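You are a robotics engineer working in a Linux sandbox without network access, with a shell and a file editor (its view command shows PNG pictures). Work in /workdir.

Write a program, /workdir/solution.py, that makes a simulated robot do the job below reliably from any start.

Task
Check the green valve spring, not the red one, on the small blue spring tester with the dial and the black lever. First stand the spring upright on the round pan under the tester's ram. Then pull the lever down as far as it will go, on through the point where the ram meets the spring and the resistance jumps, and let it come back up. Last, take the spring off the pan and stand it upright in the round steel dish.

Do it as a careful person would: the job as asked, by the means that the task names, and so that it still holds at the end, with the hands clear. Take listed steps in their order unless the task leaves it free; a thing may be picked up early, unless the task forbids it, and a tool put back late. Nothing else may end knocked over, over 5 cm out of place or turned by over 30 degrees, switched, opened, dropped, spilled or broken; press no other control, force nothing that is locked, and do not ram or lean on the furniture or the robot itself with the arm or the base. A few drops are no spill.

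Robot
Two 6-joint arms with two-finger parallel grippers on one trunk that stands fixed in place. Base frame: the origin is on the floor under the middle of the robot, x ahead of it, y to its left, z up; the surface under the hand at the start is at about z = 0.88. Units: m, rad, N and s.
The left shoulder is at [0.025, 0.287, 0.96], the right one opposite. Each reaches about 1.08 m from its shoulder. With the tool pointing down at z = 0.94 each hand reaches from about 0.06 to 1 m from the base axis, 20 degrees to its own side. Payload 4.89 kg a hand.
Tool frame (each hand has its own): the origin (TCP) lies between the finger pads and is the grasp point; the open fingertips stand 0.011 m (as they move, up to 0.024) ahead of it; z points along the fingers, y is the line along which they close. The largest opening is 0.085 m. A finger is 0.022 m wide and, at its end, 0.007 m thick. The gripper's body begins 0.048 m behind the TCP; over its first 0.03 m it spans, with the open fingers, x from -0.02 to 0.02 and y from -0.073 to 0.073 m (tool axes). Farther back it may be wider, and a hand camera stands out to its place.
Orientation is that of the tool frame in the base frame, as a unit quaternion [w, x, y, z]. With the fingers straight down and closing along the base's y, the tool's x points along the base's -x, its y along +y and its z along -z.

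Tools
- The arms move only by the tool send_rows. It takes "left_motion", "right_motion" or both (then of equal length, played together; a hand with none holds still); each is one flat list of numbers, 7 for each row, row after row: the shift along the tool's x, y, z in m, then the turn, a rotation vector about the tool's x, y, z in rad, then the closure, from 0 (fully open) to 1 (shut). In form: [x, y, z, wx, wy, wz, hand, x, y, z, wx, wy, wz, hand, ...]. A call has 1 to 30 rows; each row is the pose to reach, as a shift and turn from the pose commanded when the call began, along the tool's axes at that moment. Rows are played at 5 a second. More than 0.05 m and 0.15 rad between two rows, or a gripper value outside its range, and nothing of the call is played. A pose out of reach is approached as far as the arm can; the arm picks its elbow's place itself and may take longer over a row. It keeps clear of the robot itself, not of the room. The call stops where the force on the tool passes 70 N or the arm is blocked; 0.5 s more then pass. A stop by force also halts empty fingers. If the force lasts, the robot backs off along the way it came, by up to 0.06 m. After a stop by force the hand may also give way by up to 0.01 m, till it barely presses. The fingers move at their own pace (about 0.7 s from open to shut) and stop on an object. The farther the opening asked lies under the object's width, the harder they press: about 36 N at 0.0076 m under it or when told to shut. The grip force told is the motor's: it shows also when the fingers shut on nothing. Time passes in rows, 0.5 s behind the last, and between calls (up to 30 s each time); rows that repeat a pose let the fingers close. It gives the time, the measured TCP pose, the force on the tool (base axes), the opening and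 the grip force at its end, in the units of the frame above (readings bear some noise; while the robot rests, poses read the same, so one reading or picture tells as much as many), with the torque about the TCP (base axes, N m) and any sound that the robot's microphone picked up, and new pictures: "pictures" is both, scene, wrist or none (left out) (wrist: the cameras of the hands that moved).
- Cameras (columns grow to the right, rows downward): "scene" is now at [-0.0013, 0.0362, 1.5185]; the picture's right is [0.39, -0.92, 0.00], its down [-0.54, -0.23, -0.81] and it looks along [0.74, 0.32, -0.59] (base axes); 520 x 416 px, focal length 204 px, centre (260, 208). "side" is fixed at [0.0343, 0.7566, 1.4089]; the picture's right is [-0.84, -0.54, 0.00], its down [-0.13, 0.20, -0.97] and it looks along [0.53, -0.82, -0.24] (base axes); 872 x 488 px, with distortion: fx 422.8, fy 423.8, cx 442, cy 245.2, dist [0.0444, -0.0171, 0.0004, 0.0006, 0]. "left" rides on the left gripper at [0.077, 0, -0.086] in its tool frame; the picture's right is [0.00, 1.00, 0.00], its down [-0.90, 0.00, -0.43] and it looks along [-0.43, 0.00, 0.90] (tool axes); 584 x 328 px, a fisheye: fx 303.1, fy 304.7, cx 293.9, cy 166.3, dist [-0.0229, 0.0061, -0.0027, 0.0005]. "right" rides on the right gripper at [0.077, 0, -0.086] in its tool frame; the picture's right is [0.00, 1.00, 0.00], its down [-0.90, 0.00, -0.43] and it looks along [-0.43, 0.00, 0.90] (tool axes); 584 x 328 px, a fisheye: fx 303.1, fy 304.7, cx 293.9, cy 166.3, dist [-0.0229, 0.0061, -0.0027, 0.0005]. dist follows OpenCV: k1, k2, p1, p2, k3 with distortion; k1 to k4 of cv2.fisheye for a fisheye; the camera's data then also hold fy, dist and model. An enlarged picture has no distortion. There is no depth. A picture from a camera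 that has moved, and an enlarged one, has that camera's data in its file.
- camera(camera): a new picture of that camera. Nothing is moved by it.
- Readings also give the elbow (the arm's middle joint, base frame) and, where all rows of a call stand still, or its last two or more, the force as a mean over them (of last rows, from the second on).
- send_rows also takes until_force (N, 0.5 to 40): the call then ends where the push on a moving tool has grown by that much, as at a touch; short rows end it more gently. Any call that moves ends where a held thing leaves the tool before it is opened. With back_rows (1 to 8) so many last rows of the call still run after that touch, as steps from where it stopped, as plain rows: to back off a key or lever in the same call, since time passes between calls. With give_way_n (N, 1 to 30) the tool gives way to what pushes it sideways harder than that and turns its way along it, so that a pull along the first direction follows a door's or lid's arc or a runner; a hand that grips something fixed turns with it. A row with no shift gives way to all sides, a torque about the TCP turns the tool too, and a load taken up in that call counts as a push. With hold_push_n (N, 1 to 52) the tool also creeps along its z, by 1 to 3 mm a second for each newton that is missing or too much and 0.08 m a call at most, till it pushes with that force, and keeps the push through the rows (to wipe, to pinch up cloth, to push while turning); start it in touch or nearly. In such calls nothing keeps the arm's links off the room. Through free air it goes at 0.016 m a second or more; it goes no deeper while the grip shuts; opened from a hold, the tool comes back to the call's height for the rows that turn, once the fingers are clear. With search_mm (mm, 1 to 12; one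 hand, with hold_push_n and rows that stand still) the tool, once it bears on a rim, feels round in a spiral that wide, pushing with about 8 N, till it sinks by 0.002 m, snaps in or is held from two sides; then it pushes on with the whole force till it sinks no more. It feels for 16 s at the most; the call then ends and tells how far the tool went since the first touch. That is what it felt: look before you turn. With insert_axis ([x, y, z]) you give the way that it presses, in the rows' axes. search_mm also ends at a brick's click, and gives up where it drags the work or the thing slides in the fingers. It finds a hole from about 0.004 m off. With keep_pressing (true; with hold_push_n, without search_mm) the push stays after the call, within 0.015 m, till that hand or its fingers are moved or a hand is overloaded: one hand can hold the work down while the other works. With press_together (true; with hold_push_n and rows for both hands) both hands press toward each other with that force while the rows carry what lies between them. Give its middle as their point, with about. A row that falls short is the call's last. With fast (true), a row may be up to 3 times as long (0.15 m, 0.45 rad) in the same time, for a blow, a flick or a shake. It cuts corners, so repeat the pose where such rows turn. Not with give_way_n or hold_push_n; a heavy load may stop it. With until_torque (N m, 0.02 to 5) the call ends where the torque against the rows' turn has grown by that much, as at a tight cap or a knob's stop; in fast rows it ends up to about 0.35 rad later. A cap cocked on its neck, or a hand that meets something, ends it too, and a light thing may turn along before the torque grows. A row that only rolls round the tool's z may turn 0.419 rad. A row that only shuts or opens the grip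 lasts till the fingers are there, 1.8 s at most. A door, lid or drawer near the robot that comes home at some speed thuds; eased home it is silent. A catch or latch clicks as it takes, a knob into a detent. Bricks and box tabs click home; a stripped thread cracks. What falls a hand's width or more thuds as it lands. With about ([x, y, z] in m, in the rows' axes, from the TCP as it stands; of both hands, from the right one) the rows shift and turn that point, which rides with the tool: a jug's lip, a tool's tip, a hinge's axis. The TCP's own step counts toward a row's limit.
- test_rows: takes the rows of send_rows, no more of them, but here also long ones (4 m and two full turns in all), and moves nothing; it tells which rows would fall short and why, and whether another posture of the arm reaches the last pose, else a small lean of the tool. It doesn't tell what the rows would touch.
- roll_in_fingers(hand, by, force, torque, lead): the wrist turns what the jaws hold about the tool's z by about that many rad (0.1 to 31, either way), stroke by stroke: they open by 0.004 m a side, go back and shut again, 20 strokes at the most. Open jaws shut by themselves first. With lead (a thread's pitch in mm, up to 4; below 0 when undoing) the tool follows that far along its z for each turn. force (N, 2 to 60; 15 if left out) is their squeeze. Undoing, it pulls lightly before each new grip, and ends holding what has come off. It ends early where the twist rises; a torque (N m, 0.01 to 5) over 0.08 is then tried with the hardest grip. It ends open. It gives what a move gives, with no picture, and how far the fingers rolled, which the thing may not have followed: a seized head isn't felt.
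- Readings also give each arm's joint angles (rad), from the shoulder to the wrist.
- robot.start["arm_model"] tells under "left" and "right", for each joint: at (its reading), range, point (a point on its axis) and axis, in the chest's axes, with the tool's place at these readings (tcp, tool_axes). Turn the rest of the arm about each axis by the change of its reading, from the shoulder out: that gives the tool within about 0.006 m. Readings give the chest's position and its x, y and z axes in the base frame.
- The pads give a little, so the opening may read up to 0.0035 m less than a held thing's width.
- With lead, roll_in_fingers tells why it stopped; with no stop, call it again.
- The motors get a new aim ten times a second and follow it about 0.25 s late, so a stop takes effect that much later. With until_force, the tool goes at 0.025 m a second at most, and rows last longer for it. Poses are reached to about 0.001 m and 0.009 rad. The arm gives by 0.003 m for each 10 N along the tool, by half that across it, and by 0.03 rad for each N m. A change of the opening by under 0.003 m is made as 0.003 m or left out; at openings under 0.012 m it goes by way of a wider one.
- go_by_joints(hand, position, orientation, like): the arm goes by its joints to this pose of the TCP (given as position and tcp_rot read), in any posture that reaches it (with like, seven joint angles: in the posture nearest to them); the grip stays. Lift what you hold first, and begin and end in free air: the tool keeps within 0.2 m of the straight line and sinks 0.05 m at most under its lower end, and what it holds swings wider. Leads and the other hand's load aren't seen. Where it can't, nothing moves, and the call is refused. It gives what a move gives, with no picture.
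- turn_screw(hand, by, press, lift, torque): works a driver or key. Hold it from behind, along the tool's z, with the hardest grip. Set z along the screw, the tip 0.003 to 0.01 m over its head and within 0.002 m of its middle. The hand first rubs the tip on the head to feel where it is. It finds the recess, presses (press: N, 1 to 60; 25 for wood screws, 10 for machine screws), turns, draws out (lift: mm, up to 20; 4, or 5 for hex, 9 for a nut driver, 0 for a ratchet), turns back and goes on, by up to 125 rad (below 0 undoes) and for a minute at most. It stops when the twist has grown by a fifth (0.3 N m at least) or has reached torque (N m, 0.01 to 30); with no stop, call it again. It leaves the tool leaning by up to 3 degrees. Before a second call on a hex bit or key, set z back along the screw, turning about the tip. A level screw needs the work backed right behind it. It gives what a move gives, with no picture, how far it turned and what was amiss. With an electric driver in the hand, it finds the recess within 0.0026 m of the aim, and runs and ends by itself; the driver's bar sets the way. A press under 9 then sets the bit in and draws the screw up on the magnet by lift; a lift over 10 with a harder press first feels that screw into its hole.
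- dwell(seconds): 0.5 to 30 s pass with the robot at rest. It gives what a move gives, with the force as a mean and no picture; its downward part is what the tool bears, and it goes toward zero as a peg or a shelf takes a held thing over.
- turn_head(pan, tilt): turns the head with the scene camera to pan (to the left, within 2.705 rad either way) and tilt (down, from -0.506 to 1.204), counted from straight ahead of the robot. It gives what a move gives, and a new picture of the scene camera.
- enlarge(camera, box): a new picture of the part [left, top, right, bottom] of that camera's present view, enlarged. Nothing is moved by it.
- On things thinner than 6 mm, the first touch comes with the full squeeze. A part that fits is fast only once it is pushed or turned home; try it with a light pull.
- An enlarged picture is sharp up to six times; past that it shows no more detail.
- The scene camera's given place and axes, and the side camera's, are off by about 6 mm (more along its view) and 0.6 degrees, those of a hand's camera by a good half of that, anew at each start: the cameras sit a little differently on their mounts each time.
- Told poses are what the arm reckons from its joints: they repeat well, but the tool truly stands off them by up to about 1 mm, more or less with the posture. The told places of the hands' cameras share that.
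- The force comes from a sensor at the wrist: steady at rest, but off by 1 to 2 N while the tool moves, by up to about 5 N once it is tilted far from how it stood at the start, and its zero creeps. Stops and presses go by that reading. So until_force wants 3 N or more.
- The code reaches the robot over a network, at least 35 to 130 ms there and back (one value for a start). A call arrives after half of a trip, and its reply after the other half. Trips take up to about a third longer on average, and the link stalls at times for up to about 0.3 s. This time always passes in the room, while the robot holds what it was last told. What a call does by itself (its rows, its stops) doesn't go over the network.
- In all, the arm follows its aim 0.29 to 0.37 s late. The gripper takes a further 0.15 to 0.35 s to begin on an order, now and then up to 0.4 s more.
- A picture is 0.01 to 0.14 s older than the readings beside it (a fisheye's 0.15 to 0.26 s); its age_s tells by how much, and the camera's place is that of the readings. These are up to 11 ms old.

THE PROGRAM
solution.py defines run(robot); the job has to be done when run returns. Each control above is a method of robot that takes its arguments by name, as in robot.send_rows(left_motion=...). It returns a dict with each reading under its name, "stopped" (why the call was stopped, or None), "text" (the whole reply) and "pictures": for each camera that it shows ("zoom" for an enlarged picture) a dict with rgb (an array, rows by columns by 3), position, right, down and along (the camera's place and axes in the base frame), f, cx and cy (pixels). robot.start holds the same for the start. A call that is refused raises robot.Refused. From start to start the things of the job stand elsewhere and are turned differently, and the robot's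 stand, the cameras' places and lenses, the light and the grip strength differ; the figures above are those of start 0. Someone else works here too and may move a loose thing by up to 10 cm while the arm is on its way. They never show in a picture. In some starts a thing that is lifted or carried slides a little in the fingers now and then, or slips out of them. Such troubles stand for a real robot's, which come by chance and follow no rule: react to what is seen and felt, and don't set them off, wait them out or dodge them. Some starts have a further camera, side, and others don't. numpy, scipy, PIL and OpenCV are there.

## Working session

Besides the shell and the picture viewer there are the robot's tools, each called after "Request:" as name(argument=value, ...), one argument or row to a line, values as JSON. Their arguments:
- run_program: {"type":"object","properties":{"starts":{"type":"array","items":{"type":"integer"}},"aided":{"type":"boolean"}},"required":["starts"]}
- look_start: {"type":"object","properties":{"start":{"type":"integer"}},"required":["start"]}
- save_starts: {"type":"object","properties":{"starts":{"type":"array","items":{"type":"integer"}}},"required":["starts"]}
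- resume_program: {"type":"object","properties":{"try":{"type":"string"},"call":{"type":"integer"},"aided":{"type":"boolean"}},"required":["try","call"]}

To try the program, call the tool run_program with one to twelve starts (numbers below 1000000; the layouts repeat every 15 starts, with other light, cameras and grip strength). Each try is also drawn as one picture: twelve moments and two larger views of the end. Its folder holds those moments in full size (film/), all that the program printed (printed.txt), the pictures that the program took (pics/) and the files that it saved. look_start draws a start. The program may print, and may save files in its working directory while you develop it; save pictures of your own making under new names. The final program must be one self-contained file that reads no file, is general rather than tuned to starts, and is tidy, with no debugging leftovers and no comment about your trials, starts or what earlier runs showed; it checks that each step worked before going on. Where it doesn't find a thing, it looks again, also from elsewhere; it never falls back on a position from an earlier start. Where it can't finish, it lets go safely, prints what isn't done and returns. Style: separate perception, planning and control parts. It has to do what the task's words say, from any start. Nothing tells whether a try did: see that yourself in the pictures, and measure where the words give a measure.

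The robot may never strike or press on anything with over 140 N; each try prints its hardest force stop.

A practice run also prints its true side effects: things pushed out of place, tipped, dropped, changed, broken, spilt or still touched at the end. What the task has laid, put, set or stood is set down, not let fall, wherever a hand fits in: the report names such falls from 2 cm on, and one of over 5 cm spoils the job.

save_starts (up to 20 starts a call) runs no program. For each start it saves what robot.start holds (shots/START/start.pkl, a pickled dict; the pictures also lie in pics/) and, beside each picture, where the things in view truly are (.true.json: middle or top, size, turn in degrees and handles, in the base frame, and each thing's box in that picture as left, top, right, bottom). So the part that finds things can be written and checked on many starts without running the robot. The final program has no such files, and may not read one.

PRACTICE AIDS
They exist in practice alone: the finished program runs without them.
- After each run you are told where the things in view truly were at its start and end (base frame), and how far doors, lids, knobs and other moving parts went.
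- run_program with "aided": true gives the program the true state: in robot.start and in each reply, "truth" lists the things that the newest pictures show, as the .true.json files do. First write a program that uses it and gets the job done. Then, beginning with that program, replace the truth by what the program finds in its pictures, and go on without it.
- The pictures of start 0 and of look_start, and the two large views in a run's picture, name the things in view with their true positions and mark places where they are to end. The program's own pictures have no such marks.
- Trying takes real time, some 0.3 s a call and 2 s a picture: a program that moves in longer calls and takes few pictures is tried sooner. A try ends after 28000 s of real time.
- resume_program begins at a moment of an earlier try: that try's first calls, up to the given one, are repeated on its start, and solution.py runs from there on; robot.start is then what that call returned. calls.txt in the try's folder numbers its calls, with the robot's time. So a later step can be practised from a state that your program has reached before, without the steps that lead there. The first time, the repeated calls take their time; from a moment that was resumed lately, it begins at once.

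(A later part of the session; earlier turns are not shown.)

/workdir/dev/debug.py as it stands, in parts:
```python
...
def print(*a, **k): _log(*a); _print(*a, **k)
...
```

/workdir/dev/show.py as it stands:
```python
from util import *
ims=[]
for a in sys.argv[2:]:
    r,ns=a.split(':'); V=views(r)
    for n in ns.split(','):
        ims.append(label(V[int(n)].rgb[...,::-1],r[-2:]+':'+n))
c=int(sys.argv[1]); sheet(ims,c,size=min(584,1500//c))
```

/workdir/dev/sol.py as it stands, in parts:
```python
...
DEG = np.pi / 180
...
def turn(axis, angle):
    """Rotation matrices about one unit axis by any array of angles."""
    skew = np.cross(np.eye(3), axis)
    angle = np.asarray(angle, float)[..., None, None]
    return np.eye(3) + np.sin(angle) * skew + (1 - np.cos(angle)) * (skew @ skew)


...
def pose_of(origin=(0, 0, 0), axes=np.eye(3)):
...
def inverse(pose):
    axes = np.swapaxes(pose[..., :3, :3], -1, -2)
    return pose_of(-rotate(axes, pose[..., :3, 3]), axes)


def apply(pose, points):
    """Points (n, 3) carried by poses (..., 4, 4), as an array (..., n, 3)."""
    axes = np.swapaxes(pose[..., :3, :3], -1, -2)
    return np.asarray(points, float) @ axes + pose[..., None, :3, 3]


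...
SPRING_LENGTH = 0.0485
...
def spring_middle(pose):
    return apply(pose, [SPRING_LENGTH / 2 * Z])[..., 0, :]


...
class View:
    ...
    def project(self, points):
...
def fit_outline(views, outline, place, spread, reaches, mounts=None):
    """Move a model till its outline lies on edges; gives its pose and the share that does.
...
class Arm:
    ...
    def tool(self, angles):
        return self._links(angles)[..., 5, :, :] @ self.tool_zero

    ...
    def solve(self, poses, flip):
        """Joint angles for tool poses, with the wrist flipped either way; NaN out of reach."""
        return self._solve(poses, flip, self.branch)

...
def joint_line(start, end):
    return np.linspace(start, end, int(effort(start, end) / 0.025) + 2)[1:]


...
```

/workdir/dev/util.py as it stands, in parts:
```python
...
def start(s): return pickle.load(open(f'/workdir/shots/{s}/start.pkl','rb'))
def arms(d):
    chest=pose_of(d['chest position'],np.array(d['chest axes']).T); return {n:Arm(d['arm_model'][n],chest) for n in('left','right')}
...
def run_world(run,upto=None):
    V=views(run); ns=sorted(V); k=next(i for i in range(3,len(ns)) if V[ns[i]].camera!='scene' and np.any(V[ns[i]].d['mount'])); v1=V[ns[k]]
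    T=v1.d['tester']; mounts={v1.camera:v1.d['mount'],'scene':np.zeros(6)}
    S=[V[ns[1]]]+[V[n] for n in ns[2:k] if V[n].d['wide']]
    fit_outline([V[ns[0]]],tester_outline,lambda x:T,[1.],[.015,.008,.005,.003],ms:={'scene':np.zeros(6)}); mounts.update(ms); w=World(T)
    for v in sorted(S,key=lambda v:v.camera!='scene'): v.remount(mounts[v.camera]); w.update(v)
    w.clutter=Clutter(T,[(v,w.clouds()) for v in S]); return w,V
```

Request:
run_program(
  starts=[145,150,151,152,153,154,155,156,157,158,159,160],
)

```text
start 145: the program ran to its end; ended at 350 s after 162 calls; force stops 0; side effects: none; picture: runs/030_start145/film.png
truly, at the start (base frame, m): valve spring middle [0.563, -0.043, 0.897], turned -5.0 degrees; spring tester pan top [0.755, -0.05, 0.965], turned -90.0 degrees; spring tester lever middle [0.696, -0.096, 1.235], turned to -0.0 degrees (shut 0.0, open 75.0); parts dish top [0.628, 0.147, 0.894], turned -126.0 degrees
truly, at the end (base frame, m): valve spring middle [0.632, 0.153, 0.911], turned 13.0 degrees; spring tester pan top [0.755, -0.05, 0.965], turned -90.0 degrees; spring tester lever middle [0.696, -0.096, 1.235], turned to -0.0 degrees (shut 0.0, open 75.0); parts dish top [0.628, 0.147, 0.894], turned -126.0 degrees
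truly, parts that move: spring tester lever turns from 0 (shut) to 75 (open) degrees: -0 at the start, -0 to 75 on the way, -0 at the end; first spring retainer slides from 0 (shut) to 16 (open) mm: -0 at the start, -0 to 16 on the way, -0 at the end; second spring retainer slides from 0 (shut) to 16 (open) mm: -0 at the start, -0 to -0 on the way, -0 at the end; spring tester ram slides from 0 (shut) to 40 (open) mm: 0 at the start, 0 to 40 on the way, 0 at the end; spark test button slides from 0 (shut) to 4 (open) mm: -0 at the start, -0 to -0 on the way, -0 at the end; bearing heater lid turns from 0 (shut) to 100 (open) degrees: -0 at the start, -0 to -0 on the way, -0 at the end; spark plug tester switch turns from 0 (shut) to 90 (open) degrees: 0 at the start, 0 to 0 on the way, 0 at the end; spark plug tester hood turns from 0 (shut) to 100 (open) degrees: -0 at the start, -0 to -0 on the way, -0 at the end
Setback: stopped in row 5 (right hand): the held thing left the tool; the commanded pose is now the measured one
Done: the spring was tested and stands in the dish.

start 150: the program ran to its end; ended at 328 s after 148 calls; force stops 0; side effects: none; picture: runs/030_start150/film.png
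truly, at the start (base frame, m): valve spring middle [0.58, -0.05, 0.897], turned -159.0 degrees; spring tester pan top [0.705, 0.1, 0.965], turned -90.0 degrees; spring tester lever middle [0.646, 0.054, 1.235], turned to -0.0 degrees (shut 0.0, open 75.0); parts dish top [0.548, 0.186, 0.894], turned 57.0 degrees
truly, at the end (base frame, m): valve spring middle [0.547, 0.186, 0.911], turned -134.0 degrees; spring tester pan top [0.705, 0.1, 0.965], turned -90.0 degrees; spring tester lever middle [0.646, 0.054, 1.235], turned to -0.0 degrees (shut 0.0, open 75.0); parts dish top [0.548, 0.186, 0.894], turned 57.0 degrees
truly, parts that move: spring tester lever turns from 0 (shut) to 75 (open) degrees: -0 at the start, -0 to 74.9 on the way, -0 at the end; spring tester ram slides from 0 (shut) to 40 (open) mm: 0 at the start, 0 to 40 on the way, 0 at the end; first spring retainer slides from 0 (shut) to 16 (open) mm: -0 at the start, -0 to 16 on the way, -0 at the end; second spring retainer slides from 0 (shut) to 16 (open) mm: -0 at the start, -0 to -0 on the way, -0 at the end; spark test button slides from 0 (shut) to 4 (open) mm: -0 at the start, -0 to -0 on the way, -0 at the end; spark plug tester switch turns from 0 (shut) to 90 (open) degrees: 0 at the start, 0 to 0 on the way, 0 at the end; spark plug tester hood turns from 0 (shut) to 100 (open) degrees: -0 at the start, -0 to -0 on the way, -0 at the end; plug cleaning button slides from 0 (shut) to 4 (open) mm: -0 at the start, -0 to -0 on the way, -0 at the end
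Done: the spring was tested and stands in the dish.

start 151: the program ran to its end; ended at 231 s after 117 calls; force stops 0; side effects: none; picture: runs/030_start151/film.png
truly, at the start (base frame, m): valve spring middle [0.624, -0.144, 0.897], turned -59.0 degrees; spring tester pan top [0.755, -0.05, 0.965], turned -90.0 degrees; spring tester lever middle [0.696, -0.096, 1.235], turned to -0.0 degrees (shut 0.0, open 75.0); parts dish top [0.587, 0.121, 0.894], turned 27.0 degrees
truly, at the end (base frame, m): valve spring middle [0.597, 0.132, 0.911], turned -1.0 degrees; spring tester pan top [0.755, -0.05, 0.965], turned -90.0 degrees; spring tester lever middle [0.696, -0.096, 1.235], turned to -0.0 degrees (shut 0.0, open 75.0); parts dish top [0.587, 0.121, 0.894], turned 27.0 degrees
truly, parts that move: spring tester lever turns from 0 (shut) to 75 (open) degrees: -0 at the start, -0 to 74.9 on the way, -0 at the end; spring tester ram slides from 0 (shut) to 40 (open) mm: 0 at the start, 0 to 40 on the way, 0 at the end; first spring retainer slides from 0 (shut) to 16 (open) mm: -0 at the start, -0 to 16 on the way, -0 at the end; second spring retainer slides from 0 (shut) to 16 (open) mm: -0 at the start, -0 to -0 on the way, -0 at the end; bearing heater lid turns from 0 (shut) to 100 (open) degrees: -0 at the start, -0 to -0 on the way, -0 at the end; bearing heater switch turns from 0 (shut) to 90 (open) degrees: 0 at the start, 0 to 0 on the way, 0 at the end; spark test button slides from 0 (shut) to 4 (open) mm: -0 at the start, -0 to -0 on the way, -0 at the end; spark plug tester switch turns from 0 (shut) to 90 (open) degrees: 0 at the start, 0 to 0 on the way, 0 at the end
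Done: the spring was tested and stands in the dish.

start 152: the program ran to its end; ended at 263 s after 123 calls; force stops 0; side effects: none; picture: runs/030_start152/film.png
truly, at the start (base frame, m): valve spring middle [0.574, -0.129, 0.897], turned -161.0 degrees; spring tester pan top [0.755, -0.05, 0.965], turned -90.0 degrees; spring tester lever middle [0.696, -0.096, 1.235], turned to -0.0 degrees (shut 0.0, open 75.0); parts dish top [0.59, 0.014, 0.894], turned 110.0 degrees
truly, at the end (base frame, m): valve spring middle [0.594, 0.02, 0.911], turned -130.0 degrees; spring tester pan top [0.755, -0.05, 0.965], turned -90.0 degrees; spring tester lever middle [0.696, -0.096, 1.235], turned to -0.0 degrees (shut 0.0, open 75.0); parts dish top [0.59, 0.014, 0.894], turned 110.0 degrees
truly, parts that move: spring tester lever turns from 0 (shut) to 75 (open) degrees: -0 at the start, -0 to 75 on the way, -0 at the end; first spring retainer slides from 0 (shut) to 16 (open) mm: -0 at the start, -0 to 16 on the way, -0 at the end; spring tester ram slides from 0 (shut) to 40 (open) mm: 0 at the start, 0 to 40 on the way, 0 at the end; second spring retainer slides from 0 (shut) to 16 (open) mm: -0 at the start, -0 to -0 on the way, -0 at the end; spark test button slides from 0 (shut) to 4 (open) mm: -0 at the start, -0 to -0 on the way, -0 at the end; bearing heater lid turns from 0 (shut) to 100 (open) degrees: -0 at the start, -0 to -0 on the way, -0 at the end; bearing heater switch turns from 0 (shut) to 90 (open) degrees: 0 at the start, 0 to 0 on the way, 0 at the end; spark plug tester hood turns from 0 (shut) to 100 (open) degrees: -0 at the start, -0 to -0 on the way, -0 at the end
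Done: the spring was tested and stands in the dish.

start 153: the program ran to its end; ended at 255 s after 116 calls; force stops 0; side effects: none; picture: runs/030_start153/film.png
truly, at the start (base frame, m): valve spring middle [0.739, -0.222, 0.897], turned -130.0 degrees; spring tester pan top [0.755, -0.1, 0.965], turned -90.0 degrees; spring tester lever middle [0.696, -0.146, 1.235], turned to -0.0 degrees (shut 0.0, open 75.0); parts dish top [0.545, 0.029, 0.894], turned 18.0 degrees
truly, at the end (base frame, m): valve spring middle [0.551, 0.035, 0.911], turned -64.0 degrees; spring tester pan top [0.755, -0.1, 0.965], turned -90.0 degrees; spring tester lever middle [0.696, -0.146, 1.235], turned to -0.0 degrees (shut 0.0, open 75.0); parts dish top [0.545, 0.029, 0.894], turned 18.0 degrees
truly, parts that move: spring tester lever turns from 0 (shut) to 75 (open) degrees: -0 at the start, -0 to 74.9 on the way, -0 at the end; spring tester ram slides from 0 (shut) to 40 (open) mm: 0 at the start, 0 to 40 on the way, 0 at the end; first spring retainer slides from 0 (shut) to 16 (open) mm: -0 at the start, -0 to 16 on the way, -0 at the end; second spring retainer slides from 0 (shut) to 16 (open) mm: -0 at the start, -0 to -0 on the way, -0 at the end; bearing heater lid turns from 0 (shut) to 100 (open) degrees: -0 at the start, -0 to -0 on the way, -0 at the end; bearing heater switch turns from 0 (shut) to 90 (open) degrees: 0 at the start, 0 to 0 on the way, 0 at the end; spark test button slides from 0 (shut) to 4 (open) mm: -0 at the start, -0 to -0 on the way, -0 at the end; spark plug tester switch turns from 0 (shut) to 90 (open) degrees: 0 at the start, 0 to 0 on the way, 0 at the end
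Done: the spring was tested and stands in the dish.

start 154: the program ran to its end; ended at 246 s after 117 calls; force stops 0; side effects: none; picture: runs/030_start154/film.png
truly, at the start (base frame, m): valve spring middle [0.534, -0.211, 0.897], turned 8.0 degrees; spring tester pan top [0.755, -0.1, 0.965], turned -90.0 degrees; spring tester lever middle [0.696, -0.146, 1.235], turned to -0.0 degrees (shut 0.0, open 75.0); parts dish top [0.587, -0.087, 0.894], turned 164.0 degrees
truly, at the end (base frame, m): valve spring middle [0.592, -0.08, 0.911], turned 14.0 degrees; spring tester pan top [0.755, -0.1, 0.965], turned -90.0 degrees; spring tester lever middle [0.696, -0.146, 1.235], turned to -0.0 degrees (shut 0.0, open 75.0); parts dish top [0.587, -0.087, 0.894], turned 164.0 degrees
truly, parts that move: spring tester lever turns from 0 (shut) to 75 (open) degrees: -0 at the start, -0 to 75 on the way, -0 at the end; first spring retainer slides from 0 (shut) to 16 (open) mm: -0 at the start, -0 to 16 on the way, -0 at the end; spring tester ram slides from 0 (shut) to 40 (open) mm: 0 at the start, 0 to 40 on the way, 0 at the end; second spring retainer slides from 0 (shut) to 16 (open) mm: -0 at the start, -0 to -0 on the way, -0 at the end; spark test button slides from 0 (shut) to 4 (open) mm: -0 at the start, -0 to -0 on the way, -0 at the end; bearing heater lid turns from 0 (shut) to 100 (open) degrees: -0 at the start, -0 to -0 on the way, -0 at the end; bearing heater switch turns from 0 (shut) to 90 (open) degrees: 0 at the start, 0 to 0 on the way, 0 at the end; spark plug tester hood turns from 0 (shut) to 100 (open) degrees: -0 at the start, -0 to -0 on the way, -0 at the end
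Done: the spring was tested and stands in the dish.

start 155: the program ran to its end; ended at 280 s after 122 calls; force stops 0; side effects: none; picture: runs/030_start155/film.png
truly, at the start (base frame, m): valve spring middle [0.502, -0.095, 0.897], turned -30.0 degrees; spring tester pan top [0.705, 0.1, 0.965], turned -90.0 degrees; spring tester lever middle [0.646, 0.054, 1.235], turned to -0.0 degrees (shut 0.0, open 75.0); parts dish top [0.606, 0.281, 0.894], turned -89.0 degrees
truly, at the end (base frame, m): valve spring middle [0.614, 0.28, 0.911], turned 35.0 degrees; spring tester pan top [0.705, 0.1, 0.965], turned -90.0 degrees; spring tester lever middle [0.646, 0.054, 1.235], turned to -0.0 degrees (shut 0.0, open 75.0); parts dish top [0.606, 0.281, 0.894], turned -89.0 degrees
truly, parts that move: spring tester lever turns from 0 (shut) to 75 (open) degrees: -0 at the start, -0 to 74.9 on the way, -0 at the end; spring tester ram slides from 0 (shut) to 40 (open) mm: 0 at the start, 0 to 39.9 on the way, 0 at the end; first spring retainer slides from 0 (shut) to 16 (open) mm: -0 at the start, -0 to 16 on the way, -0 at the end; spark test button slides from 0 (shut) to 4 (open) mm: -0 at the start, -0 to -0 on the way, -0 at the end; spark plug tester switch turns from 0 (shut) to 90 (open) degrees: 0 at the start, 0 to 0 on the way, 0 at the end; spark plug tester hood turns from 0 (shut) to 100 (open) degrees: -0 at the start, -0 to -0 on the way, -0 at the end; plug cleaning button slides from 0 (shut) to 4 (open) mm: -0 at the start, -0 to -0 on the way, -0 at the end; second spring retainer slides from 0 (shut) to 16 (open) mm: -0 at the start, -0 to -0 on the way, -0 at the end
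Done: the spring was tested and stands in the dish.

start 156: the program ran to its end; ended at 252 s after 119 calls; force stops 0; side effects: none; picture: runs/030_start156/film.png
truly, at the start (base frame, m): valve spring middle [0.383, -0.634, 0.897], turned 133.0 degrees; spring tester pan top [0.569, -0.569, 0.965], turned -135.0 degrees; spring tester lever middle [0.495, -0.56, 1.235], turned to -0.0 degrees (shut 0.0, open 75.0); parts dish top [0.511, -0.322, 0.894], turned 3.0 degrees
truly, at the end (base frame, m): valve spring middle [0.517, -0.314, 0.911], turned -153.0 degrees; spring tester pan top [0.569, -0.569, 0.965], turned -135.0 degrees; spring tester lever middle [0.495, -0.56, 1.235], turned to -0.0 degrees (shut 0.0, open 75.0); parts dish top [0.511, -0.322, 0.894], turned 3.0 degrees
truly, parts that move: spring tester lever turns from 0 (shut) to 75 (open) degrees: -0 at the start, -0 to 75 on the way, -0 at the end; spring tester ram slides from 0 (shut) to 40 (open) mm: 0 at the start, 0 to 40 on the way, 0 at the end; second spring retainer slides from 0 (shut) to 16 (open) mm: -0 at the start, -0 to -0 on the way, -0 at the end; first spring retainer slides from 0 (shut) to 16 (open) mm: -0 at the start, -0 to 16 on the way, -0 at the end; spark test button slides from 0 (shut) to 4 (open) mm: -0 at the start, -0 to -0 on the way, -0 at the end; bearing heater lid turns from 0 (shut) to 100 (open) degrees: -0 at the start, -0 to -0 on the way, -0 at the end; bearing heater switch turns from 0 (shut) to 90 (open) degrees: 0 at the start, 0 to 0 on the way, 0 at the end; spark plug tester switch turns from 0 (shut) to 90 (open) degrees: 0 at the start, 0 to 0 on the way, 0 at the end
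Done: the spring was tested and stands in the dish.

start 157: the program ran to its end; ended at 364 s after 164 calls; force stops 0; side effects: valve spring was pushed out of place; picture: runs/030_start157/film.png
truly, at the start (base frame, m): valve spring middle [0.637, -0.174, 0.897], turned 166.0 degrees; spring tester pan top [0.755, -0.1, 0.965], turned -90.0 degrees; spring tester lever middle [0.696, -0.146, 1.235], turned to -0.0 degrees (shut 0.0, open 75.0); parts dish top [0.564, 0.023, 0.894], turned 31.0 degrees
truly, at the end (base frame, m): valve spring middle [0.569, 0.029, 0.911], turned -68.0 degrees; spring tester pan top [0.755, -0.1, 0.965], turned -90.0 degrees; spring tester lever middle [0.696, -0.146, 1.235], turned to -0.0 degrees (shut 0.0, open 75.0); parts dish top [0.564, 0.023, 0.894], turned 31.0 degrees
truly, parts that move: spring tester lever turns from 0 (shut) to 75 (open) degrees: -0 at the start, -0 to 74.9 on the way, -0 at the end; second spring retainer slides from 0 (shut) to 16 (open) mm: -0 at the start, -0 to -0 on the way, -0 at the end; first spring retainer slides from 0 (shut) to 16 (open) mm: -0 at the start, -0 to 16 on the way, -0 at the end; spring tester ram slides from 0 (shut) to 40 (open) mm: 0 at the start, 0 to 39.9 on the way, 0 at the end; spark test button slides from 0 (shut) to 4 (open) mm: -0 at the start, -0 to -0 on the way, -0 at the end; bearing heater lid turns from 0 (shut) to 100 (open) degrees: -0 at the start, -0 to -0 on the way, -0 at the end; bearing heater switch turns from 0 (shut) to 90 (open) degrees: 0 at the start, 0 to 0 on the way, 0 at the end; spark plug tester hood turns from 0 (shut) to 100 (open) degrees: -0 at the start, -0 to -0 on the way, -0 at the end
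A place to look from was left out: a move was refused: it found no way there; nothing moved
Setback: stopped in row 3 (right hand): the held thing left the tool; the commanded pose is now the measured one
Done: the spring was tested and stands in the dish.

start 158: the program ran to its end; ended at 655 s after 281 calls; force stops 0; side effects: none; picture: runs/030_start158/film.png
truly, at the start (base frame, m): valve spring middle [0.469, 0.064, 0.897], turned -166.0 degrees; spring tester pan top [0.755, -0.05, 0.965], turned -90.0 degrees; spring tester lever middle [0.696, -0.096, 1.235], turned to -0.0 degrees (shut 0.0, open 75.0); parts dish top [0.645, 0.156, 0.894], turned 174.0 degrees
truly, at the end (base frame, m): valve spring middle [0.638, 0.144, 0.911], turned -144.0 degrees; spring tester pan top [0.755, -0.05, 0.965], turned -90.0 degrees; spring tester lever middle [0.696, -0.096, 1.235], turned to -0.0 degrees (shut 0.0, open 75.0); parts dish top [0.645, 0.156, 0.894], turned 174.0 degrees
truly, parts that move: spring tester lever turns from 0 (shut) to 75 (open) degrees: -0 at the start, -0 to 74.9 on the way, -0 at the end; spring tester ram slides from 0 (shut) to 40 (open) mm: 0 at the start, 0 to 39.9 on the way, 0 at the end; second spring retainer slides from 0 (shut) to 16 (open) mm: -0 at the start, -0 to -0 on the way, -0 at the end; first spring retainer slides from 0 (shut) to 16 (open) mm: -0 at the start, -0 to 16 on the way, -0 at the end; bearing heater lid turns from 0 (shut) to 100 (open) degrees: -0 at the start, -0 to -0 on the way, -0 at the end; spark test button slides from 0 (shut) to 4 (open) mm: -0 at the start, -0 to -0 on the way, -0 at the end; spark plug tester switch turns from 0 (shut) to 90 (open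) degrees: 0 at the start, 0 to 0 on the way, 0 at the end; bearing heater switch turns from 0 (shut) to 90 (open) degrees: 0 at the start, 0 to 0 on the way, 0 at the end
Setback: stopped in row 8 (right hand): the held thing left the tool; the commanded pose is now the measured one
Setback: stopped in row 7 (right hand): the held thing left the tool; the commanded pose is now the measured one
Setback: stopped in row 3 (right hand): the held thing left the tool; the commanded pose is now the measured one
Setback: stopped in row 5 (right hand): the held thing left the tool; the commanded pose is now the measured one
Setback: stopped in row 7 (right hand): the held thing left the tool; the commanded pose is now the measured one
Done: the spring was tested and stands in the dish.

start 159: the program ran to its end; ended at 302 s after 139 calls; force stops 0; side effects: none; picture: runs/030_start159/film.png
truly, at the start (base frame, m): valve spring middle [0.544, -0.334, 0.897], turned 8.0 degrees; spring tester pan top [0.755, -0.15, 0.965], turned -90.0 degrees; spring tester lever middle [0.696, -0.196, 1.235], turned to -0.0 degrees (shut 0.0, open 75.0); parts dish top [0.519, 0.071, 0.894], turned -104.0 degrees
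truly, at the end (base frame, m): valve spring middle [0.525, 0.077, 0.911], turned 105.0 degrees; spring tester pan top [0.755, -0.15, 0.965], turned -90.0 degrees; spring tester lever middle [0.696, -0.196, 1.235], turned to -0.0 degrees (shut 0.0, open 75.0); parts dish top [0.519, 0.071, 0.894], turned -104.0 degrees
truly, parts that move: spring tester lever turns from 0 (shut) to 75 (open) degrees: -0 at the start, -0 to 74.8 on the way, -0 at the end; first spring retainer slides from 0 (shut) to 16 (open) mm: -0 at the start, -0 to 16 on the way, -0 at the end; spring tester ram slides from 0 (shut) to 40 (open) mm: 0 at the start, 0 to 39.9 on the way, 0 at the end; second spring retainer slides from 0 (shut) to 16 (open) mm: -0 at the start, -0 to -0 on the way, -0 at the end; spark test button slides from 0 (shut) to 4 (open) mm: -0 at the start, -0 to -0 on the way, -0 at the end; bearing heater lid turns from 0 (shut) to 100 (open) degrees: -0 at the start, -0 to -0 on the way, -0 at the end; bearing heater switch turns from 0 (shut) to 90 (open) degrees: 0 at the start, 0 to 0 on the way, 0 at the end; spark plug tester hood turns from 0 (shut) to 100 (open) degrees: -0 at the start, -0 to -0 on the way, -0 at the end
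Done: the spring was tested and stands in the dish.

start 160: the program ran to its end; ended at 248 s after 116 calls; force stops 0; side effects: none; picture: runs/030_start160/film.png
truly, at the start (base frame, m): valve spring middle [0.563, -0.043, 0.897], turned -5.0 degrees; spring tester pan top [0.755, -0.05, 0.965], turned -90.0 degrees; spring tester lever middle [0.696, -0.096, 1.235], turned to -0.0 degrees (shut 0.0, open 75.0); parts dish top [0.628, 0.147, 0.894], turned -126.0 degrees
truly, at the end (base frame, m): valve spring middle [0.633, 0.151, 0.911], turned 25.0 degrees; spring tester pan top [0.755, -0.05, 0.965], turned -90.0 degrees; spring tester lever middle [0.696, -0.096, 1.235], turned to -0.0 degrees (shut 0.0, open 75.0); parts dish top [0.628, 0.147, 0.894], turned -126.0 degrees
truly, parts that move: spring tester lever turns from 0 (shut) to 75 (open) degrees: -0 at the start, -0 to 75 on the way, -0 at the end; first spring retainer slides from 0 (shut) to 16 (open) mm: -0 at the start, -0 to 16 on the way, -0 at the end; spring tester ram slides from 0 (shut) to 40 (open) mm: 0 at the start, 0 to 40 on the way, 0 at the end; second spring retainer slides from 0 (shut) to 16 (open) mm: -0 at the start, -0 to -0 on the way, -0 at the end; bearing heater lid turns from 0 (shut) to 100 (open) degrees: -0 at the start, -0 to -0 on the way, -0 at the end; spark test button slides from 0 (shut) to 4 (open) mm: -0 at the start, -0 to -0 on the way, -0 at the end; spark plug tester switch turns from 0 (shut) to 90 (open) degrees: 0 at the start, 0 to 0 on the way, 0 at the end; bearing heater switch turns from 0 (shut) to 90 (open) degrees: 0 at the start, 0 to 0 on the way, 0 at the end
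Done: the spring was tested and stands in the dish.
```

```bash
cd /workdir; grep -v "aim" runs/030_start157/log.txt | cut -c1-200
```

```text
[  3   0.0]  see#3 scene G (array([ 0.638, -0.168,  0.897]), 1) R [ 0.591 -0.243  0.897] D [0.566 0.027 0.894]
[  3   0.0] travel 0.1s [-0.15 -0.15  0.85  0.7   1.57 -0.15] (73, 0.067)
[  4   8.1] travel 0.2s [ 0.39 -0.32  2.08  0.18 -1.75 -0.  ] (156, 0.061)
[  6  12.2] A place to look from was left out: a move was refused: it found no way there; nothing moved
[  6  12.2] travel 0.1s [ 0.33 -0.12  1.87 -0.22 -1.67  0.04] (81, 0.067)
[ 11  18.8] travel 0.1s [ 0.35  0.26  1.27 -0.97 -1.65  0.11] (56, 0.065)
[ 15  21.2] travel 0.1s [-0.22 -0.11  1.89 -0.36 -0.82 -0.4 ] (98, 0.066)
[ 19  23.9] pads [1.0817 2.8222 1.8229] 0.96
[ 19  23.9]  see#11 scene G (array([ 0.643, -0.182,  0.901]), 1) R - D [0.565 0.02  0.898]
[ 19  23.9]  see#15 scene G (array([ 0.637, -0.175,  0.901]), 1) R - D [0.565 0.02  0.898]
[ 19  23.9]  see#19 scene G (array([ 0.637, -0.175,  0.901]), 1) R - D [0.565 0.019 0.898]
[ 19  23.9]  see#10 right G (array([ 0.636, -0.174,  0.901]), 1) R [ 0.589 -0.247  0.901] D -
[ 19  23.9]  see#14 right G (array([ 0.637, -0.174,  0.901]), 1) R [0.756 0.348 0.902] D [0.565 0.021 0.898]
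[ 19  23.9]  see#18 right G (array([ 0.637, -0.175,  0.901]), 1) R - D [0.565 0.018 0.898]
[ 19  23.9] survey True right tester [ 0.7559 -0.1016  0.8839] yaw -0.19 mount [ 0.0011  0.0029  0.0017 -0.0028 -0.0003 -0.0021]
[ 19  23.9] transfer 4.2s ('at [ 0.634 -0.177  0.917] z [ 0.56  0.32 -0.77] y [ 0.5  -0.87  0.  ] open 56 worth 9.5 q5 -1.3', False)
[ 20  44.3] travel 0.1s [ 0.01  0.24  1.63 -0.64 -1.25 -0.41] (48, 0.06)
[ 22  46.1]  see#22 right G (array([ 0.637, -0.175,  0.901]), 1) R [ 0.59  -0.247  0.901] D -
[ 24  50.6]  see#24 right G - R - D -
[ 24  50.6] by outline True
[ 27  55.8]  see#27 right G - R - D -
[ 27  55.8] by outline True
[ 28  58.6] clasp True 0.0353 27.7 F [-0.8  0.6  0.2]
[ 32  63.7]  see#32 right G - R - D -
[ 32  63.7] HELD NOT SEEN
[ 32  63.7] grip True c [-6.7  0.  15.3] pitch 49.6 true [] w 0.0353
[ 32  63.7] unload 0.4s at [ 0.571 -0.379  0.917] z [ 0.56 -0.32 -0.76] y [-0.5  -0.87  0.  ] open 56 worth 15.1 q5 -1.9
[ 32  63.7] travel 0.2s [ 0.06  0.14  1.91 -0.48 -1.93  0.46] (48, 0.034)
[ 34  69.5]  see#34 right G - R [ 0.591 -0.246  0.901] D -
[ 34  69.5] HELD NOT SEEN
[ 34  69.5] grip True c [-6.7  0.  15.3] pitch 49.6 true [] w 0.0353
[ 36  74.5]  see#36 right G - R - D -
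[ 36  74.5] HELD NOT SEEN
[ 36  74.5] grip True c [-6.7  0.  15.3] pitch 49.6 true [] w 0.0353
[ 39  79.7] STOP stopped in row 19 (right hand): the force on the tool changed by as much as was asked; the
[ 39  84.2] feel True left 34.9 F [-0.8  0.4  2.3] T [0.04 0.06 0.04]
[ 45  92.0]  see#45 right G (array([ 0.574, -0.38 ,  0.901]), 1) R [ 0.59  -0.246  0.901] D -
[ 45  92.0] transfer 1.7s ('at [ 0.567 -0.377  0.91 ] z [ 0.87 -0.31 -0.39] y [-0.34 -0.94  0.  ] open 56 worth 8.8 q5 -1.9', True)
[ 45  92.0] travel 0.1s [ 0.04 -0.12  2.28  0.17 -1.93  0.16] (43, 0.041)
[ 47  98.2]  see#47 right G (array([ 0.573, -0.38 ,  0.901]), 1) R [ 0.591 -0.246  0.901] D -
[ 49 103.5]  see#49 right G (array([ 0.574, -0.38 ,  0.901]), 1) R - D -
[ 52 108.6]  see#52 right G (array([ 0.574, -0.38 ,  0.901]), 1) R - D -
[ 53 112.0] clasp True 0.0356 27.6 F [-0.8 -0.1  1.7]
[ 57 117.8]  see#57 right G - R [ 0.59  -0.247  0.901] D -
[ 57 117.8] HELD NOT SEEN
[ 57 117.8] grip True c [-5.2  0.  10.5] pitch 23.0 true [] w 0.0344
[ 57 117.8] unload 0.2s at [ 0.749 -0.104  0.995] z [ 0.87  0.31 -0.39] y [ 0.34 -0.94  0.  ] open 56 worth 9.5 q5 -1.4
[ 57 117.8] travel 0.2s [ 0.18  0.24  1.83  0.09 -1.41 -0.07] (53, 0.034)
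[ 59 123.7]  see#59 right G - R [ 0.645 -0.155  0.901] D -
[ 59 123.7] HELD NOT SEEN
[ 59 123.7] grip True c [-5.2  0.  10.5] pitch 23.0 true [] w 0.0344
[ 60 123.7] STOP stopped in row 3 (right hand): the held thing left the tool; the commanded pose is now the
[ 60 126.5] move miss (array([ 0.012 , -0.0002,  0.0273]), array([-0.0006,  0.0069,  0.0026])) [-1.1  0.6  0.5] [ 0.185  0.295  1.751  0.061 -1.422 -0.066] 
[ 60 126.5] Setback: stopped in row 3 (right hand): the held thing left the tool; the commanded pose is now the measured one
[ 63 129.9]  see#63 right G - R [ 0.64  -0.164  0.901] D -
[ 64 129.9]  see#64 right G - R - D -
[ 65 129.9]  see#65 scene G (array([ 0.495, -0.083,  0.902]), 0) R [ 0.639 -0.167  0.901] D [0.564 0.021 0.898]
[ 65 129.9] travel 0.1s [ 0.63 -0.08  1.96 -0.43 -1.89  0.28] (61, 0.043)
[ 67 137.8]  see#67 right G (array([ 0.495, -0.083,  0.902]), 0) R [ 0.639 -0.165  0.901] D [0.562 0.019 0.898]
[ 67 137.8] transfer 0.5s ('at [ 0.496 -0.097  0.915] z [-0.02  0.36 -0.93] y [-1.   -0.06  0.  ] open 56 worth 0.8 q5 1.2', True)
[ 67 137.8] travel 0.1s [ 0.16  0.01  1.92  1.97  1.21 -1.46] (156, 0.053)
[ 72 154.0]  see#72 right G (array([ 0.498, -0.084,  0.902]), 0) R [0.326 0.054 0.902] D [0.564 0.02  0.898]
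[ 74 160.0]  see#74 right G (array([ 0.499, -0.087,  0.902]), 0) R [0.365 0.003 0.902] D -
[ 77 166.7]  see#77 right G (array([ 0.5  , -0.087,  0.902]), 0) R - D -
[ 78 170.6] clasp True 0.036 27.9 F [0.  0.4 0.1]
[ 82 175.7]  see#82 right G - R - D -
[ 82 175.7] grip True c [-7.9  0.  17.7] pitch 21.0 true [] w 0.036
[ 82 175.7] unload 0.3s at [ 0.749 -0.113  1.   ] z [ 0.47  0.81 -0.36] y [ 0.86 -0.5   0.  ] open 56 worth 9.0 q5 0.5
[ 82 175.7] travel 0.3s [-0.23  0.45  2.04  3.13  0.47  2.27] (122, 0.029)
[ 85 187.6]  see#85 right G - R - D -
[ 85 187.6] grip False c [-11.    0.   26.4] pitch 24.4 true [] w 0.036
[ 85 187.6] unload 0.3s at [ 0.743 -0.116  1.007] z [ 0.59  0.7  -0.41] y [ 0.76 -0.65  0.  ] open 56 worth 11.4 q5 0.7
[ 85 187.6] travel 0.2s [-0.18  0.38  2.14  3.35  0.66  2.52] (20, 0.021)
[ 87 190.8]  see#87 right G - R [0.747 0.473 0.902] D -
[ 87 190.8] grip True c [-11.    0.   26.4] pitch 24.3 true [] w 0.036
[ 89 196.6]  see#89 right G - R [0.738 0.458 0.902] D -
[ 89 196.6] grip True c [-10.6   0.   26.2] pitch 24.7 true [] w 0.036
[ 91 201.6] STOP stopped in row 9 (right hand): the force on the tool changed by as much as was asked; the 
[ 91 204.1] feel True left 33.1 F [-0.5  0.6  0.4] T [ 0.04 -0.22 -0.13]
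[ 96 210.9]  see#96 right G (array([ 0.754, -0.104,  0.986]), 1) R [0.755 0.479 0.902] D -
[ 96 210.9] lever 0.9s at [ 0.67  -0.149  1.279] z [-0.13  0.79 -0.61] y [0.71 0.5  0.5 ] open 56 worth 33.1 q5 0.7
[ 97 217.6] travel 0.4s [-0.18  0.48  0.62  0.69  0.72  0.37] (164, 0.026)
[100 228.1] clasp True 0.0252 27.2 F [-4.5 -4.2 -0.9]
[130 283.1] travel 0.5s [ 0.38 -0.34  2.08  0.17 -1.75 -0.  ] (199, 0.049)
[134 290.9] lever at 2.1
[135 290.9]  see#135 right G (array([ 0.753, -0.104,  0.986]), 1) R - D -
[135 290.9] transfer 2.7s ('at [ 0.746 -0.107  1.003] z [ 0.88  0.32 -0.34] y [ 0.34 -0.94  0.  ] open 56 worth 8.8 q5 -1.4', True)
[136 298.7] travel 0.1s [ 0.16  0.21  1.88  0.16 -1.4  -0.06] (47, 0.049)
[138 301.1]  see#138 right G (array([ 0.753, -0.105,  0.986]), 1) R [ 0.641 -0.165  0.901] D -
[140 306.8]  see#140 right G (array([ 0.755, -0.103,  0.986]), 1) R - D -
[144 316.4] clasp True 0.0356 27.7 F [-1.2  0.   0.5]
[148 321.9]  see#148 right G - R [ 0.642 -0.164  0.901] D -
[148 321.9] grip True c [-14.1   0.   15.3] pitch 20.6 true [] w 0.0356
[148 321.9] unload 0.8s at [0.566 0.022 0.934] z [ 0.47  0.81 -0.35] y [ 0.87 -0.5   0.  ] open 56 worth 13.3 q5 -0.7
[148 321.9] travel 0.2s [ 0.09  0.23  1.97  0.05 -0.7  -0.47] (38, 0.02)
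[150 327.3]  see#150 right G - R [0.867 0.38  0.902] D -
[150 327.3] grip True c [-14.4   0.   15.7] pitch 20.7 true [] w 0.0356
[152 332.2]  see#152 right G - R [0.838 0.379 0.902] D -
[152 332.2] grip True c [-15.3   0.   17.2] pitch 19.1 true [] w 0.0356
[155 338.7] STOP stopped in row 22 (right hand): the force on the tool changed by as much as was asked; the
[155 343.7] feel True left 33.4 F [-0.5  0.8  0.4] T [ 0.02 -0.18 -0.1 ]
[161 352.1]  see#161 right G (array([0.57 , 0.028, 0.915]), 1) R - D -
[161 352.1] travel 0.2s [-0.15 -0.15  0.85  0.7   1.57 -0.15] (132, 0.041)
[164 363.8] Done: the spring was tested and stands in the dish.
[164 363.8] END
```

View /workdir/runs/030_start157/film.png

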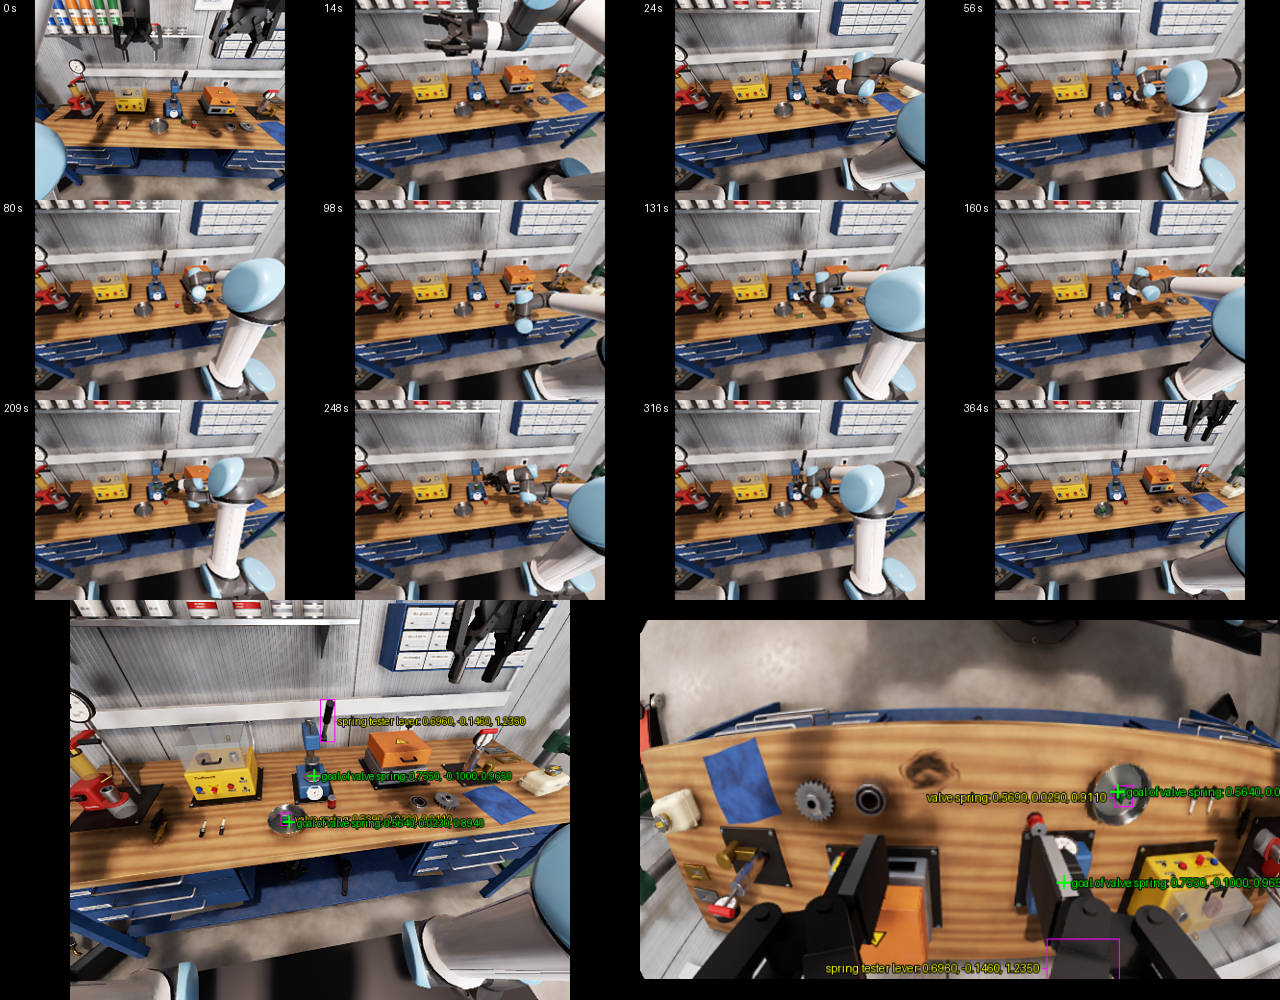

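```bash
cd /workdir/dev; python show.py 3 030_start157:24,32,34,52,57,59,63,82,148
```

```text
(no output)
```

View /workdir/v/a.png

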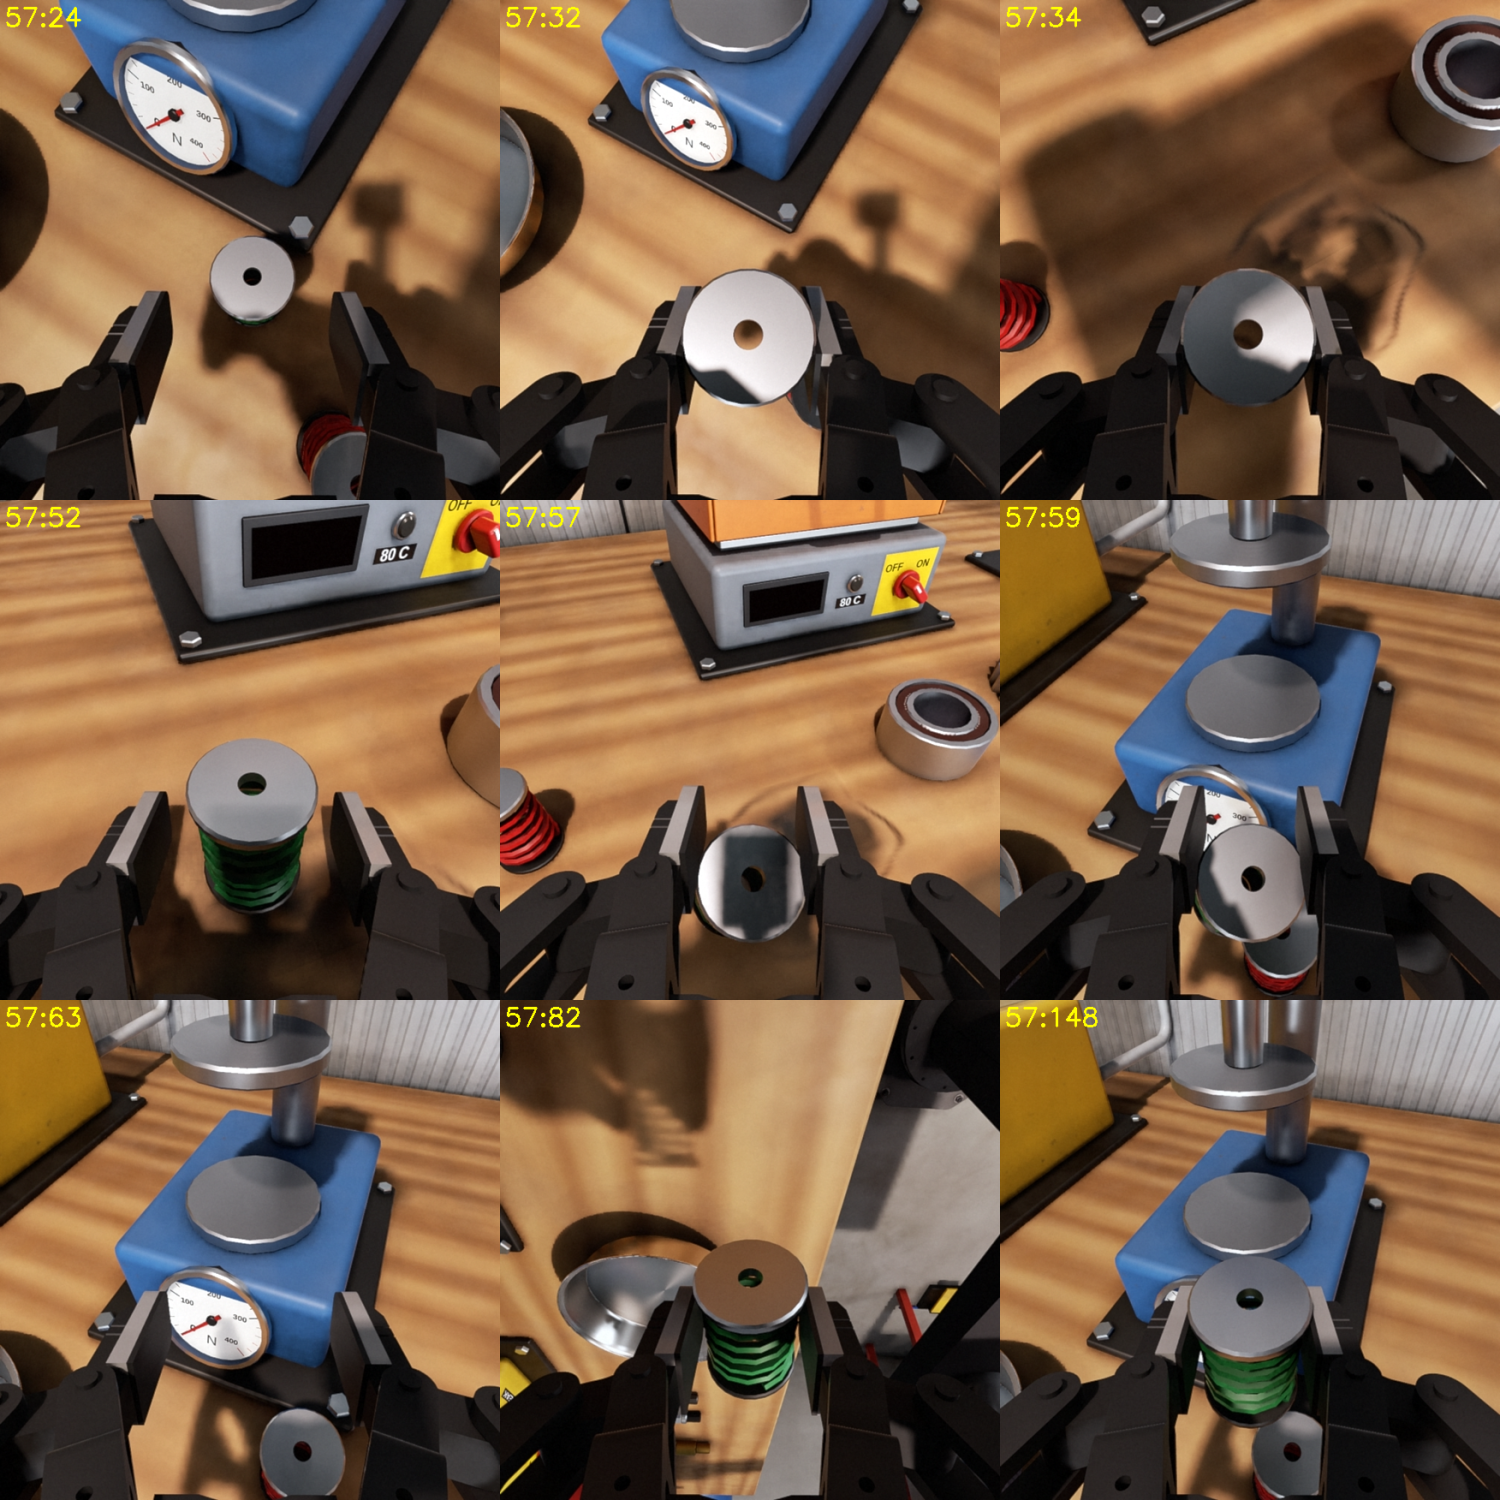

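```bash
cd /workdir/dev; cat > h1.py <<'E'
from util import *
w,V=run_world('030_start157'); A=arms(start(7))['right']; T=V[57].d['tester']
for n in (32,34,57,59):
    v=V[n]; exp=v.d['held']; tool=v.tool; centre=pose_of(spring_middle(exp))
    def place(values): return tool@centre@pose_of(values[...,:3],turn(Y,values[...,3]))@inverse(centre)@exp
    res=[]
    for dx in np.arange(-.04,.011,.005):
      for dz in np.arange(-.02,.021,.005):
        for a in np.arange(-.9,.91,.3):
            g=np.array([dx,0,dz,a])
            cap=view_c=v.project(apply(place(g),[SPRING_LENGTH*Z]))[0]
            res.append((g,cap))
    ims=[]
    target={32:(248,335),34:(248,335),57:(252,380),59:(253,378)}[n]; s=v.rgb.shape[0]/500
    res=[g for g,c in res if np.linalg.norm(c-np.array(target)*s)<16*s]
    fits=[fit_outline([v],spring_outline,lambda ch:place(g+ch),[.003,.003,.003,.08],[.003,.002,.001,.0007]) for g in res]
    fits.sort(key=lambda f:-f[1]); print(n,len(fits),'expected foot',(tool@exp)[:3,3],'tcp',tool[:3,3])
    for p,q in fits[:5]:
        h=inverse(tool)@p; print('   q %.2f'%q,'mid',(spring_middle(h)*1e3).round(1),'pitch %.0f'%(np.arctan2(-h[2,2],h[0,2])/DEG),'foot',p[:3,3])
a0=A.solve(V[57].tool,-1); a1=A.solve(V[59].tool,-1); print(a0,a1)
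P=A.tool(joint_line(a0,a1)); print(len(P))
for p in P[::4]: print(p[:3,3], 'red dist %.3f'%np.linalg.norm(p[:2,3]-[.59,-.246]))
E
python h1.py; sed -n 56,61p ../runs/030_start157/calls.txt
```

```text
32 102 expected foot [ 0.5936 -0.2025  0.9795] tcp [ 0.5896 -0.2046  1.0125]
   q 1.00 mid [-5.5 -1.  14.5] pitch 50 foot [ 0.5937 -0.2013  0.9736]
   q 1.00 mid [-5.3 -1.  14. ] pitch 50 foot [ 0.5935 -0.2014  0.9741]
   q 1.00 mid [-4.9 -1.  13.3] pitch 50 foot [ 0.5932 -0.2016  0.9749]
   q 1.00 mid [-2.6 -1.  10.3] pitch 49 foot [ 0.593  -0.2017  0.9786]
   q 0.97 mid [-0.9 -0.9 15.7] pitch 62 foot [ 0.6018 -0.1968  0.9761]
34 102 expected foot [ 0.5192 -0.3486  0.9253] tcp [ 0.5151 -0.3462  0.9583]
   q 1.00 mid [-3.1 -1.  10.5] pitch 50 foot [ 0.5195 -0.3476  0.924 ]
   q 0.97 mid [-3.9 -1.1 12.8] pitch 51 foot [ 0.5207 -0.3482  0.9217]
   q 0.80 mid [-4.9 -1.1  5.1] pitch 37 foot [ 0.5105 -0.3424  0.9276]
   q 0.79 mid [ 1.5 -1.  14. ] pitch 64 foot [ 0.5298 -0.3534  0.9251]
   q 0.79 mid [-4.1 -1.2  1.8] pitch 33 foot [ 0.5079 -0.3408  0.931 ]
57 104 expected foot [ 0.5043 -0.3547  0.9504] tcp [ 0.4969 -0.3519  0.9762]
   q 1.00 mid [-35.   -0.2  20.6] pitch 41 foot [ 0.5097 -0.3565  0.913 ]
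   q 0.98 mid [-32.6  -0.   15.8] pitch 38 foot [ 0.505  -0.3549  0.9167]
   q 0.94 mid [-33.2  -0.3  17.8] pitch 41 foot [ 0.5076 -0.3556  0.9156]
   q 0.92 mid [-27.8   0.2  -6.6] pitch 5 foot [ 0.4744 -0.3437  0.9299]
   q 0.92 mid [-24.   -0.1 -11.6] pitch 3 foot [ 0.4707 -0.342   0.9356]
59 88 expected foot [ 0.6514 -0.138   0.9746] tcp [ 0.6443 -0.1408  1.0005]
   q 1.00 mid [-32.8  -0.   18. ] pitch 39 foot [ 0.654  -0.1367  0.94  ]
   q 0.99 mid [-35.5   0.4  21.9] pitch 40 foot [ 0.6568 -0.1361  0.9361]
   q 0.96 mid [-34.6   0.5  21.7] pitch 41 foot [ 0.6575 -0.136   0.9371]
   q 0.93 mid [-23.    0.2  -6.8] pitch 9 foot [ 0.6243 -0.148   0.9585]
   q 0.92 mid [-30.5   0.8  18.5] pitch 42 foot [ 0.6566 -0.1367  0.9422]
[ 0.0535 -0.1096  2.2845  0.1803 -1.9495  0.1651] [ 0.1743  0.2361  1.8299  0.0874 -1.4069 -0.0623]
53
[ 0.5007 -0.3484  0.9768] red dist 0.136
[ 0.5156 -0.334   0.9793] red dist 0.115
[ 0.5298 -0.3193  0.9817] red dist 0.095
[ 0.5435 -0.3042  0.9839] red dist 0.074
[ 0.5566 -0.2888  0.9861] red dist 0.054
[ 0.569  -0.2731  0.9881] red dist 0.034
[ 0.5808 -0.2571  0.9901] red dist 0.014
[ 0.5919 -0.2409  0.9919] red dist 0.005
[ 0.6024 -0.2245  0.9936] red dist 0.025
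[ 0.6121 -0.208   0.9952] red dist 0.044
[ 0.6212 -0.1913  0.9967] red dist 0.063
[ 0.6296 -0.1745  0.9981] red dist 0.082
[ 0.6373 -0.1577  0.9993] red dist 0.100
[ 0.6443 -0.1408  1.0005] red dist 0.118
56 117.9 s enlarge
57 123.7 s send_rows
58 123.7 s enlarge
59 126.5 s send_rows
60 128.4 s send_rows
61 129.9 s send_rows
```

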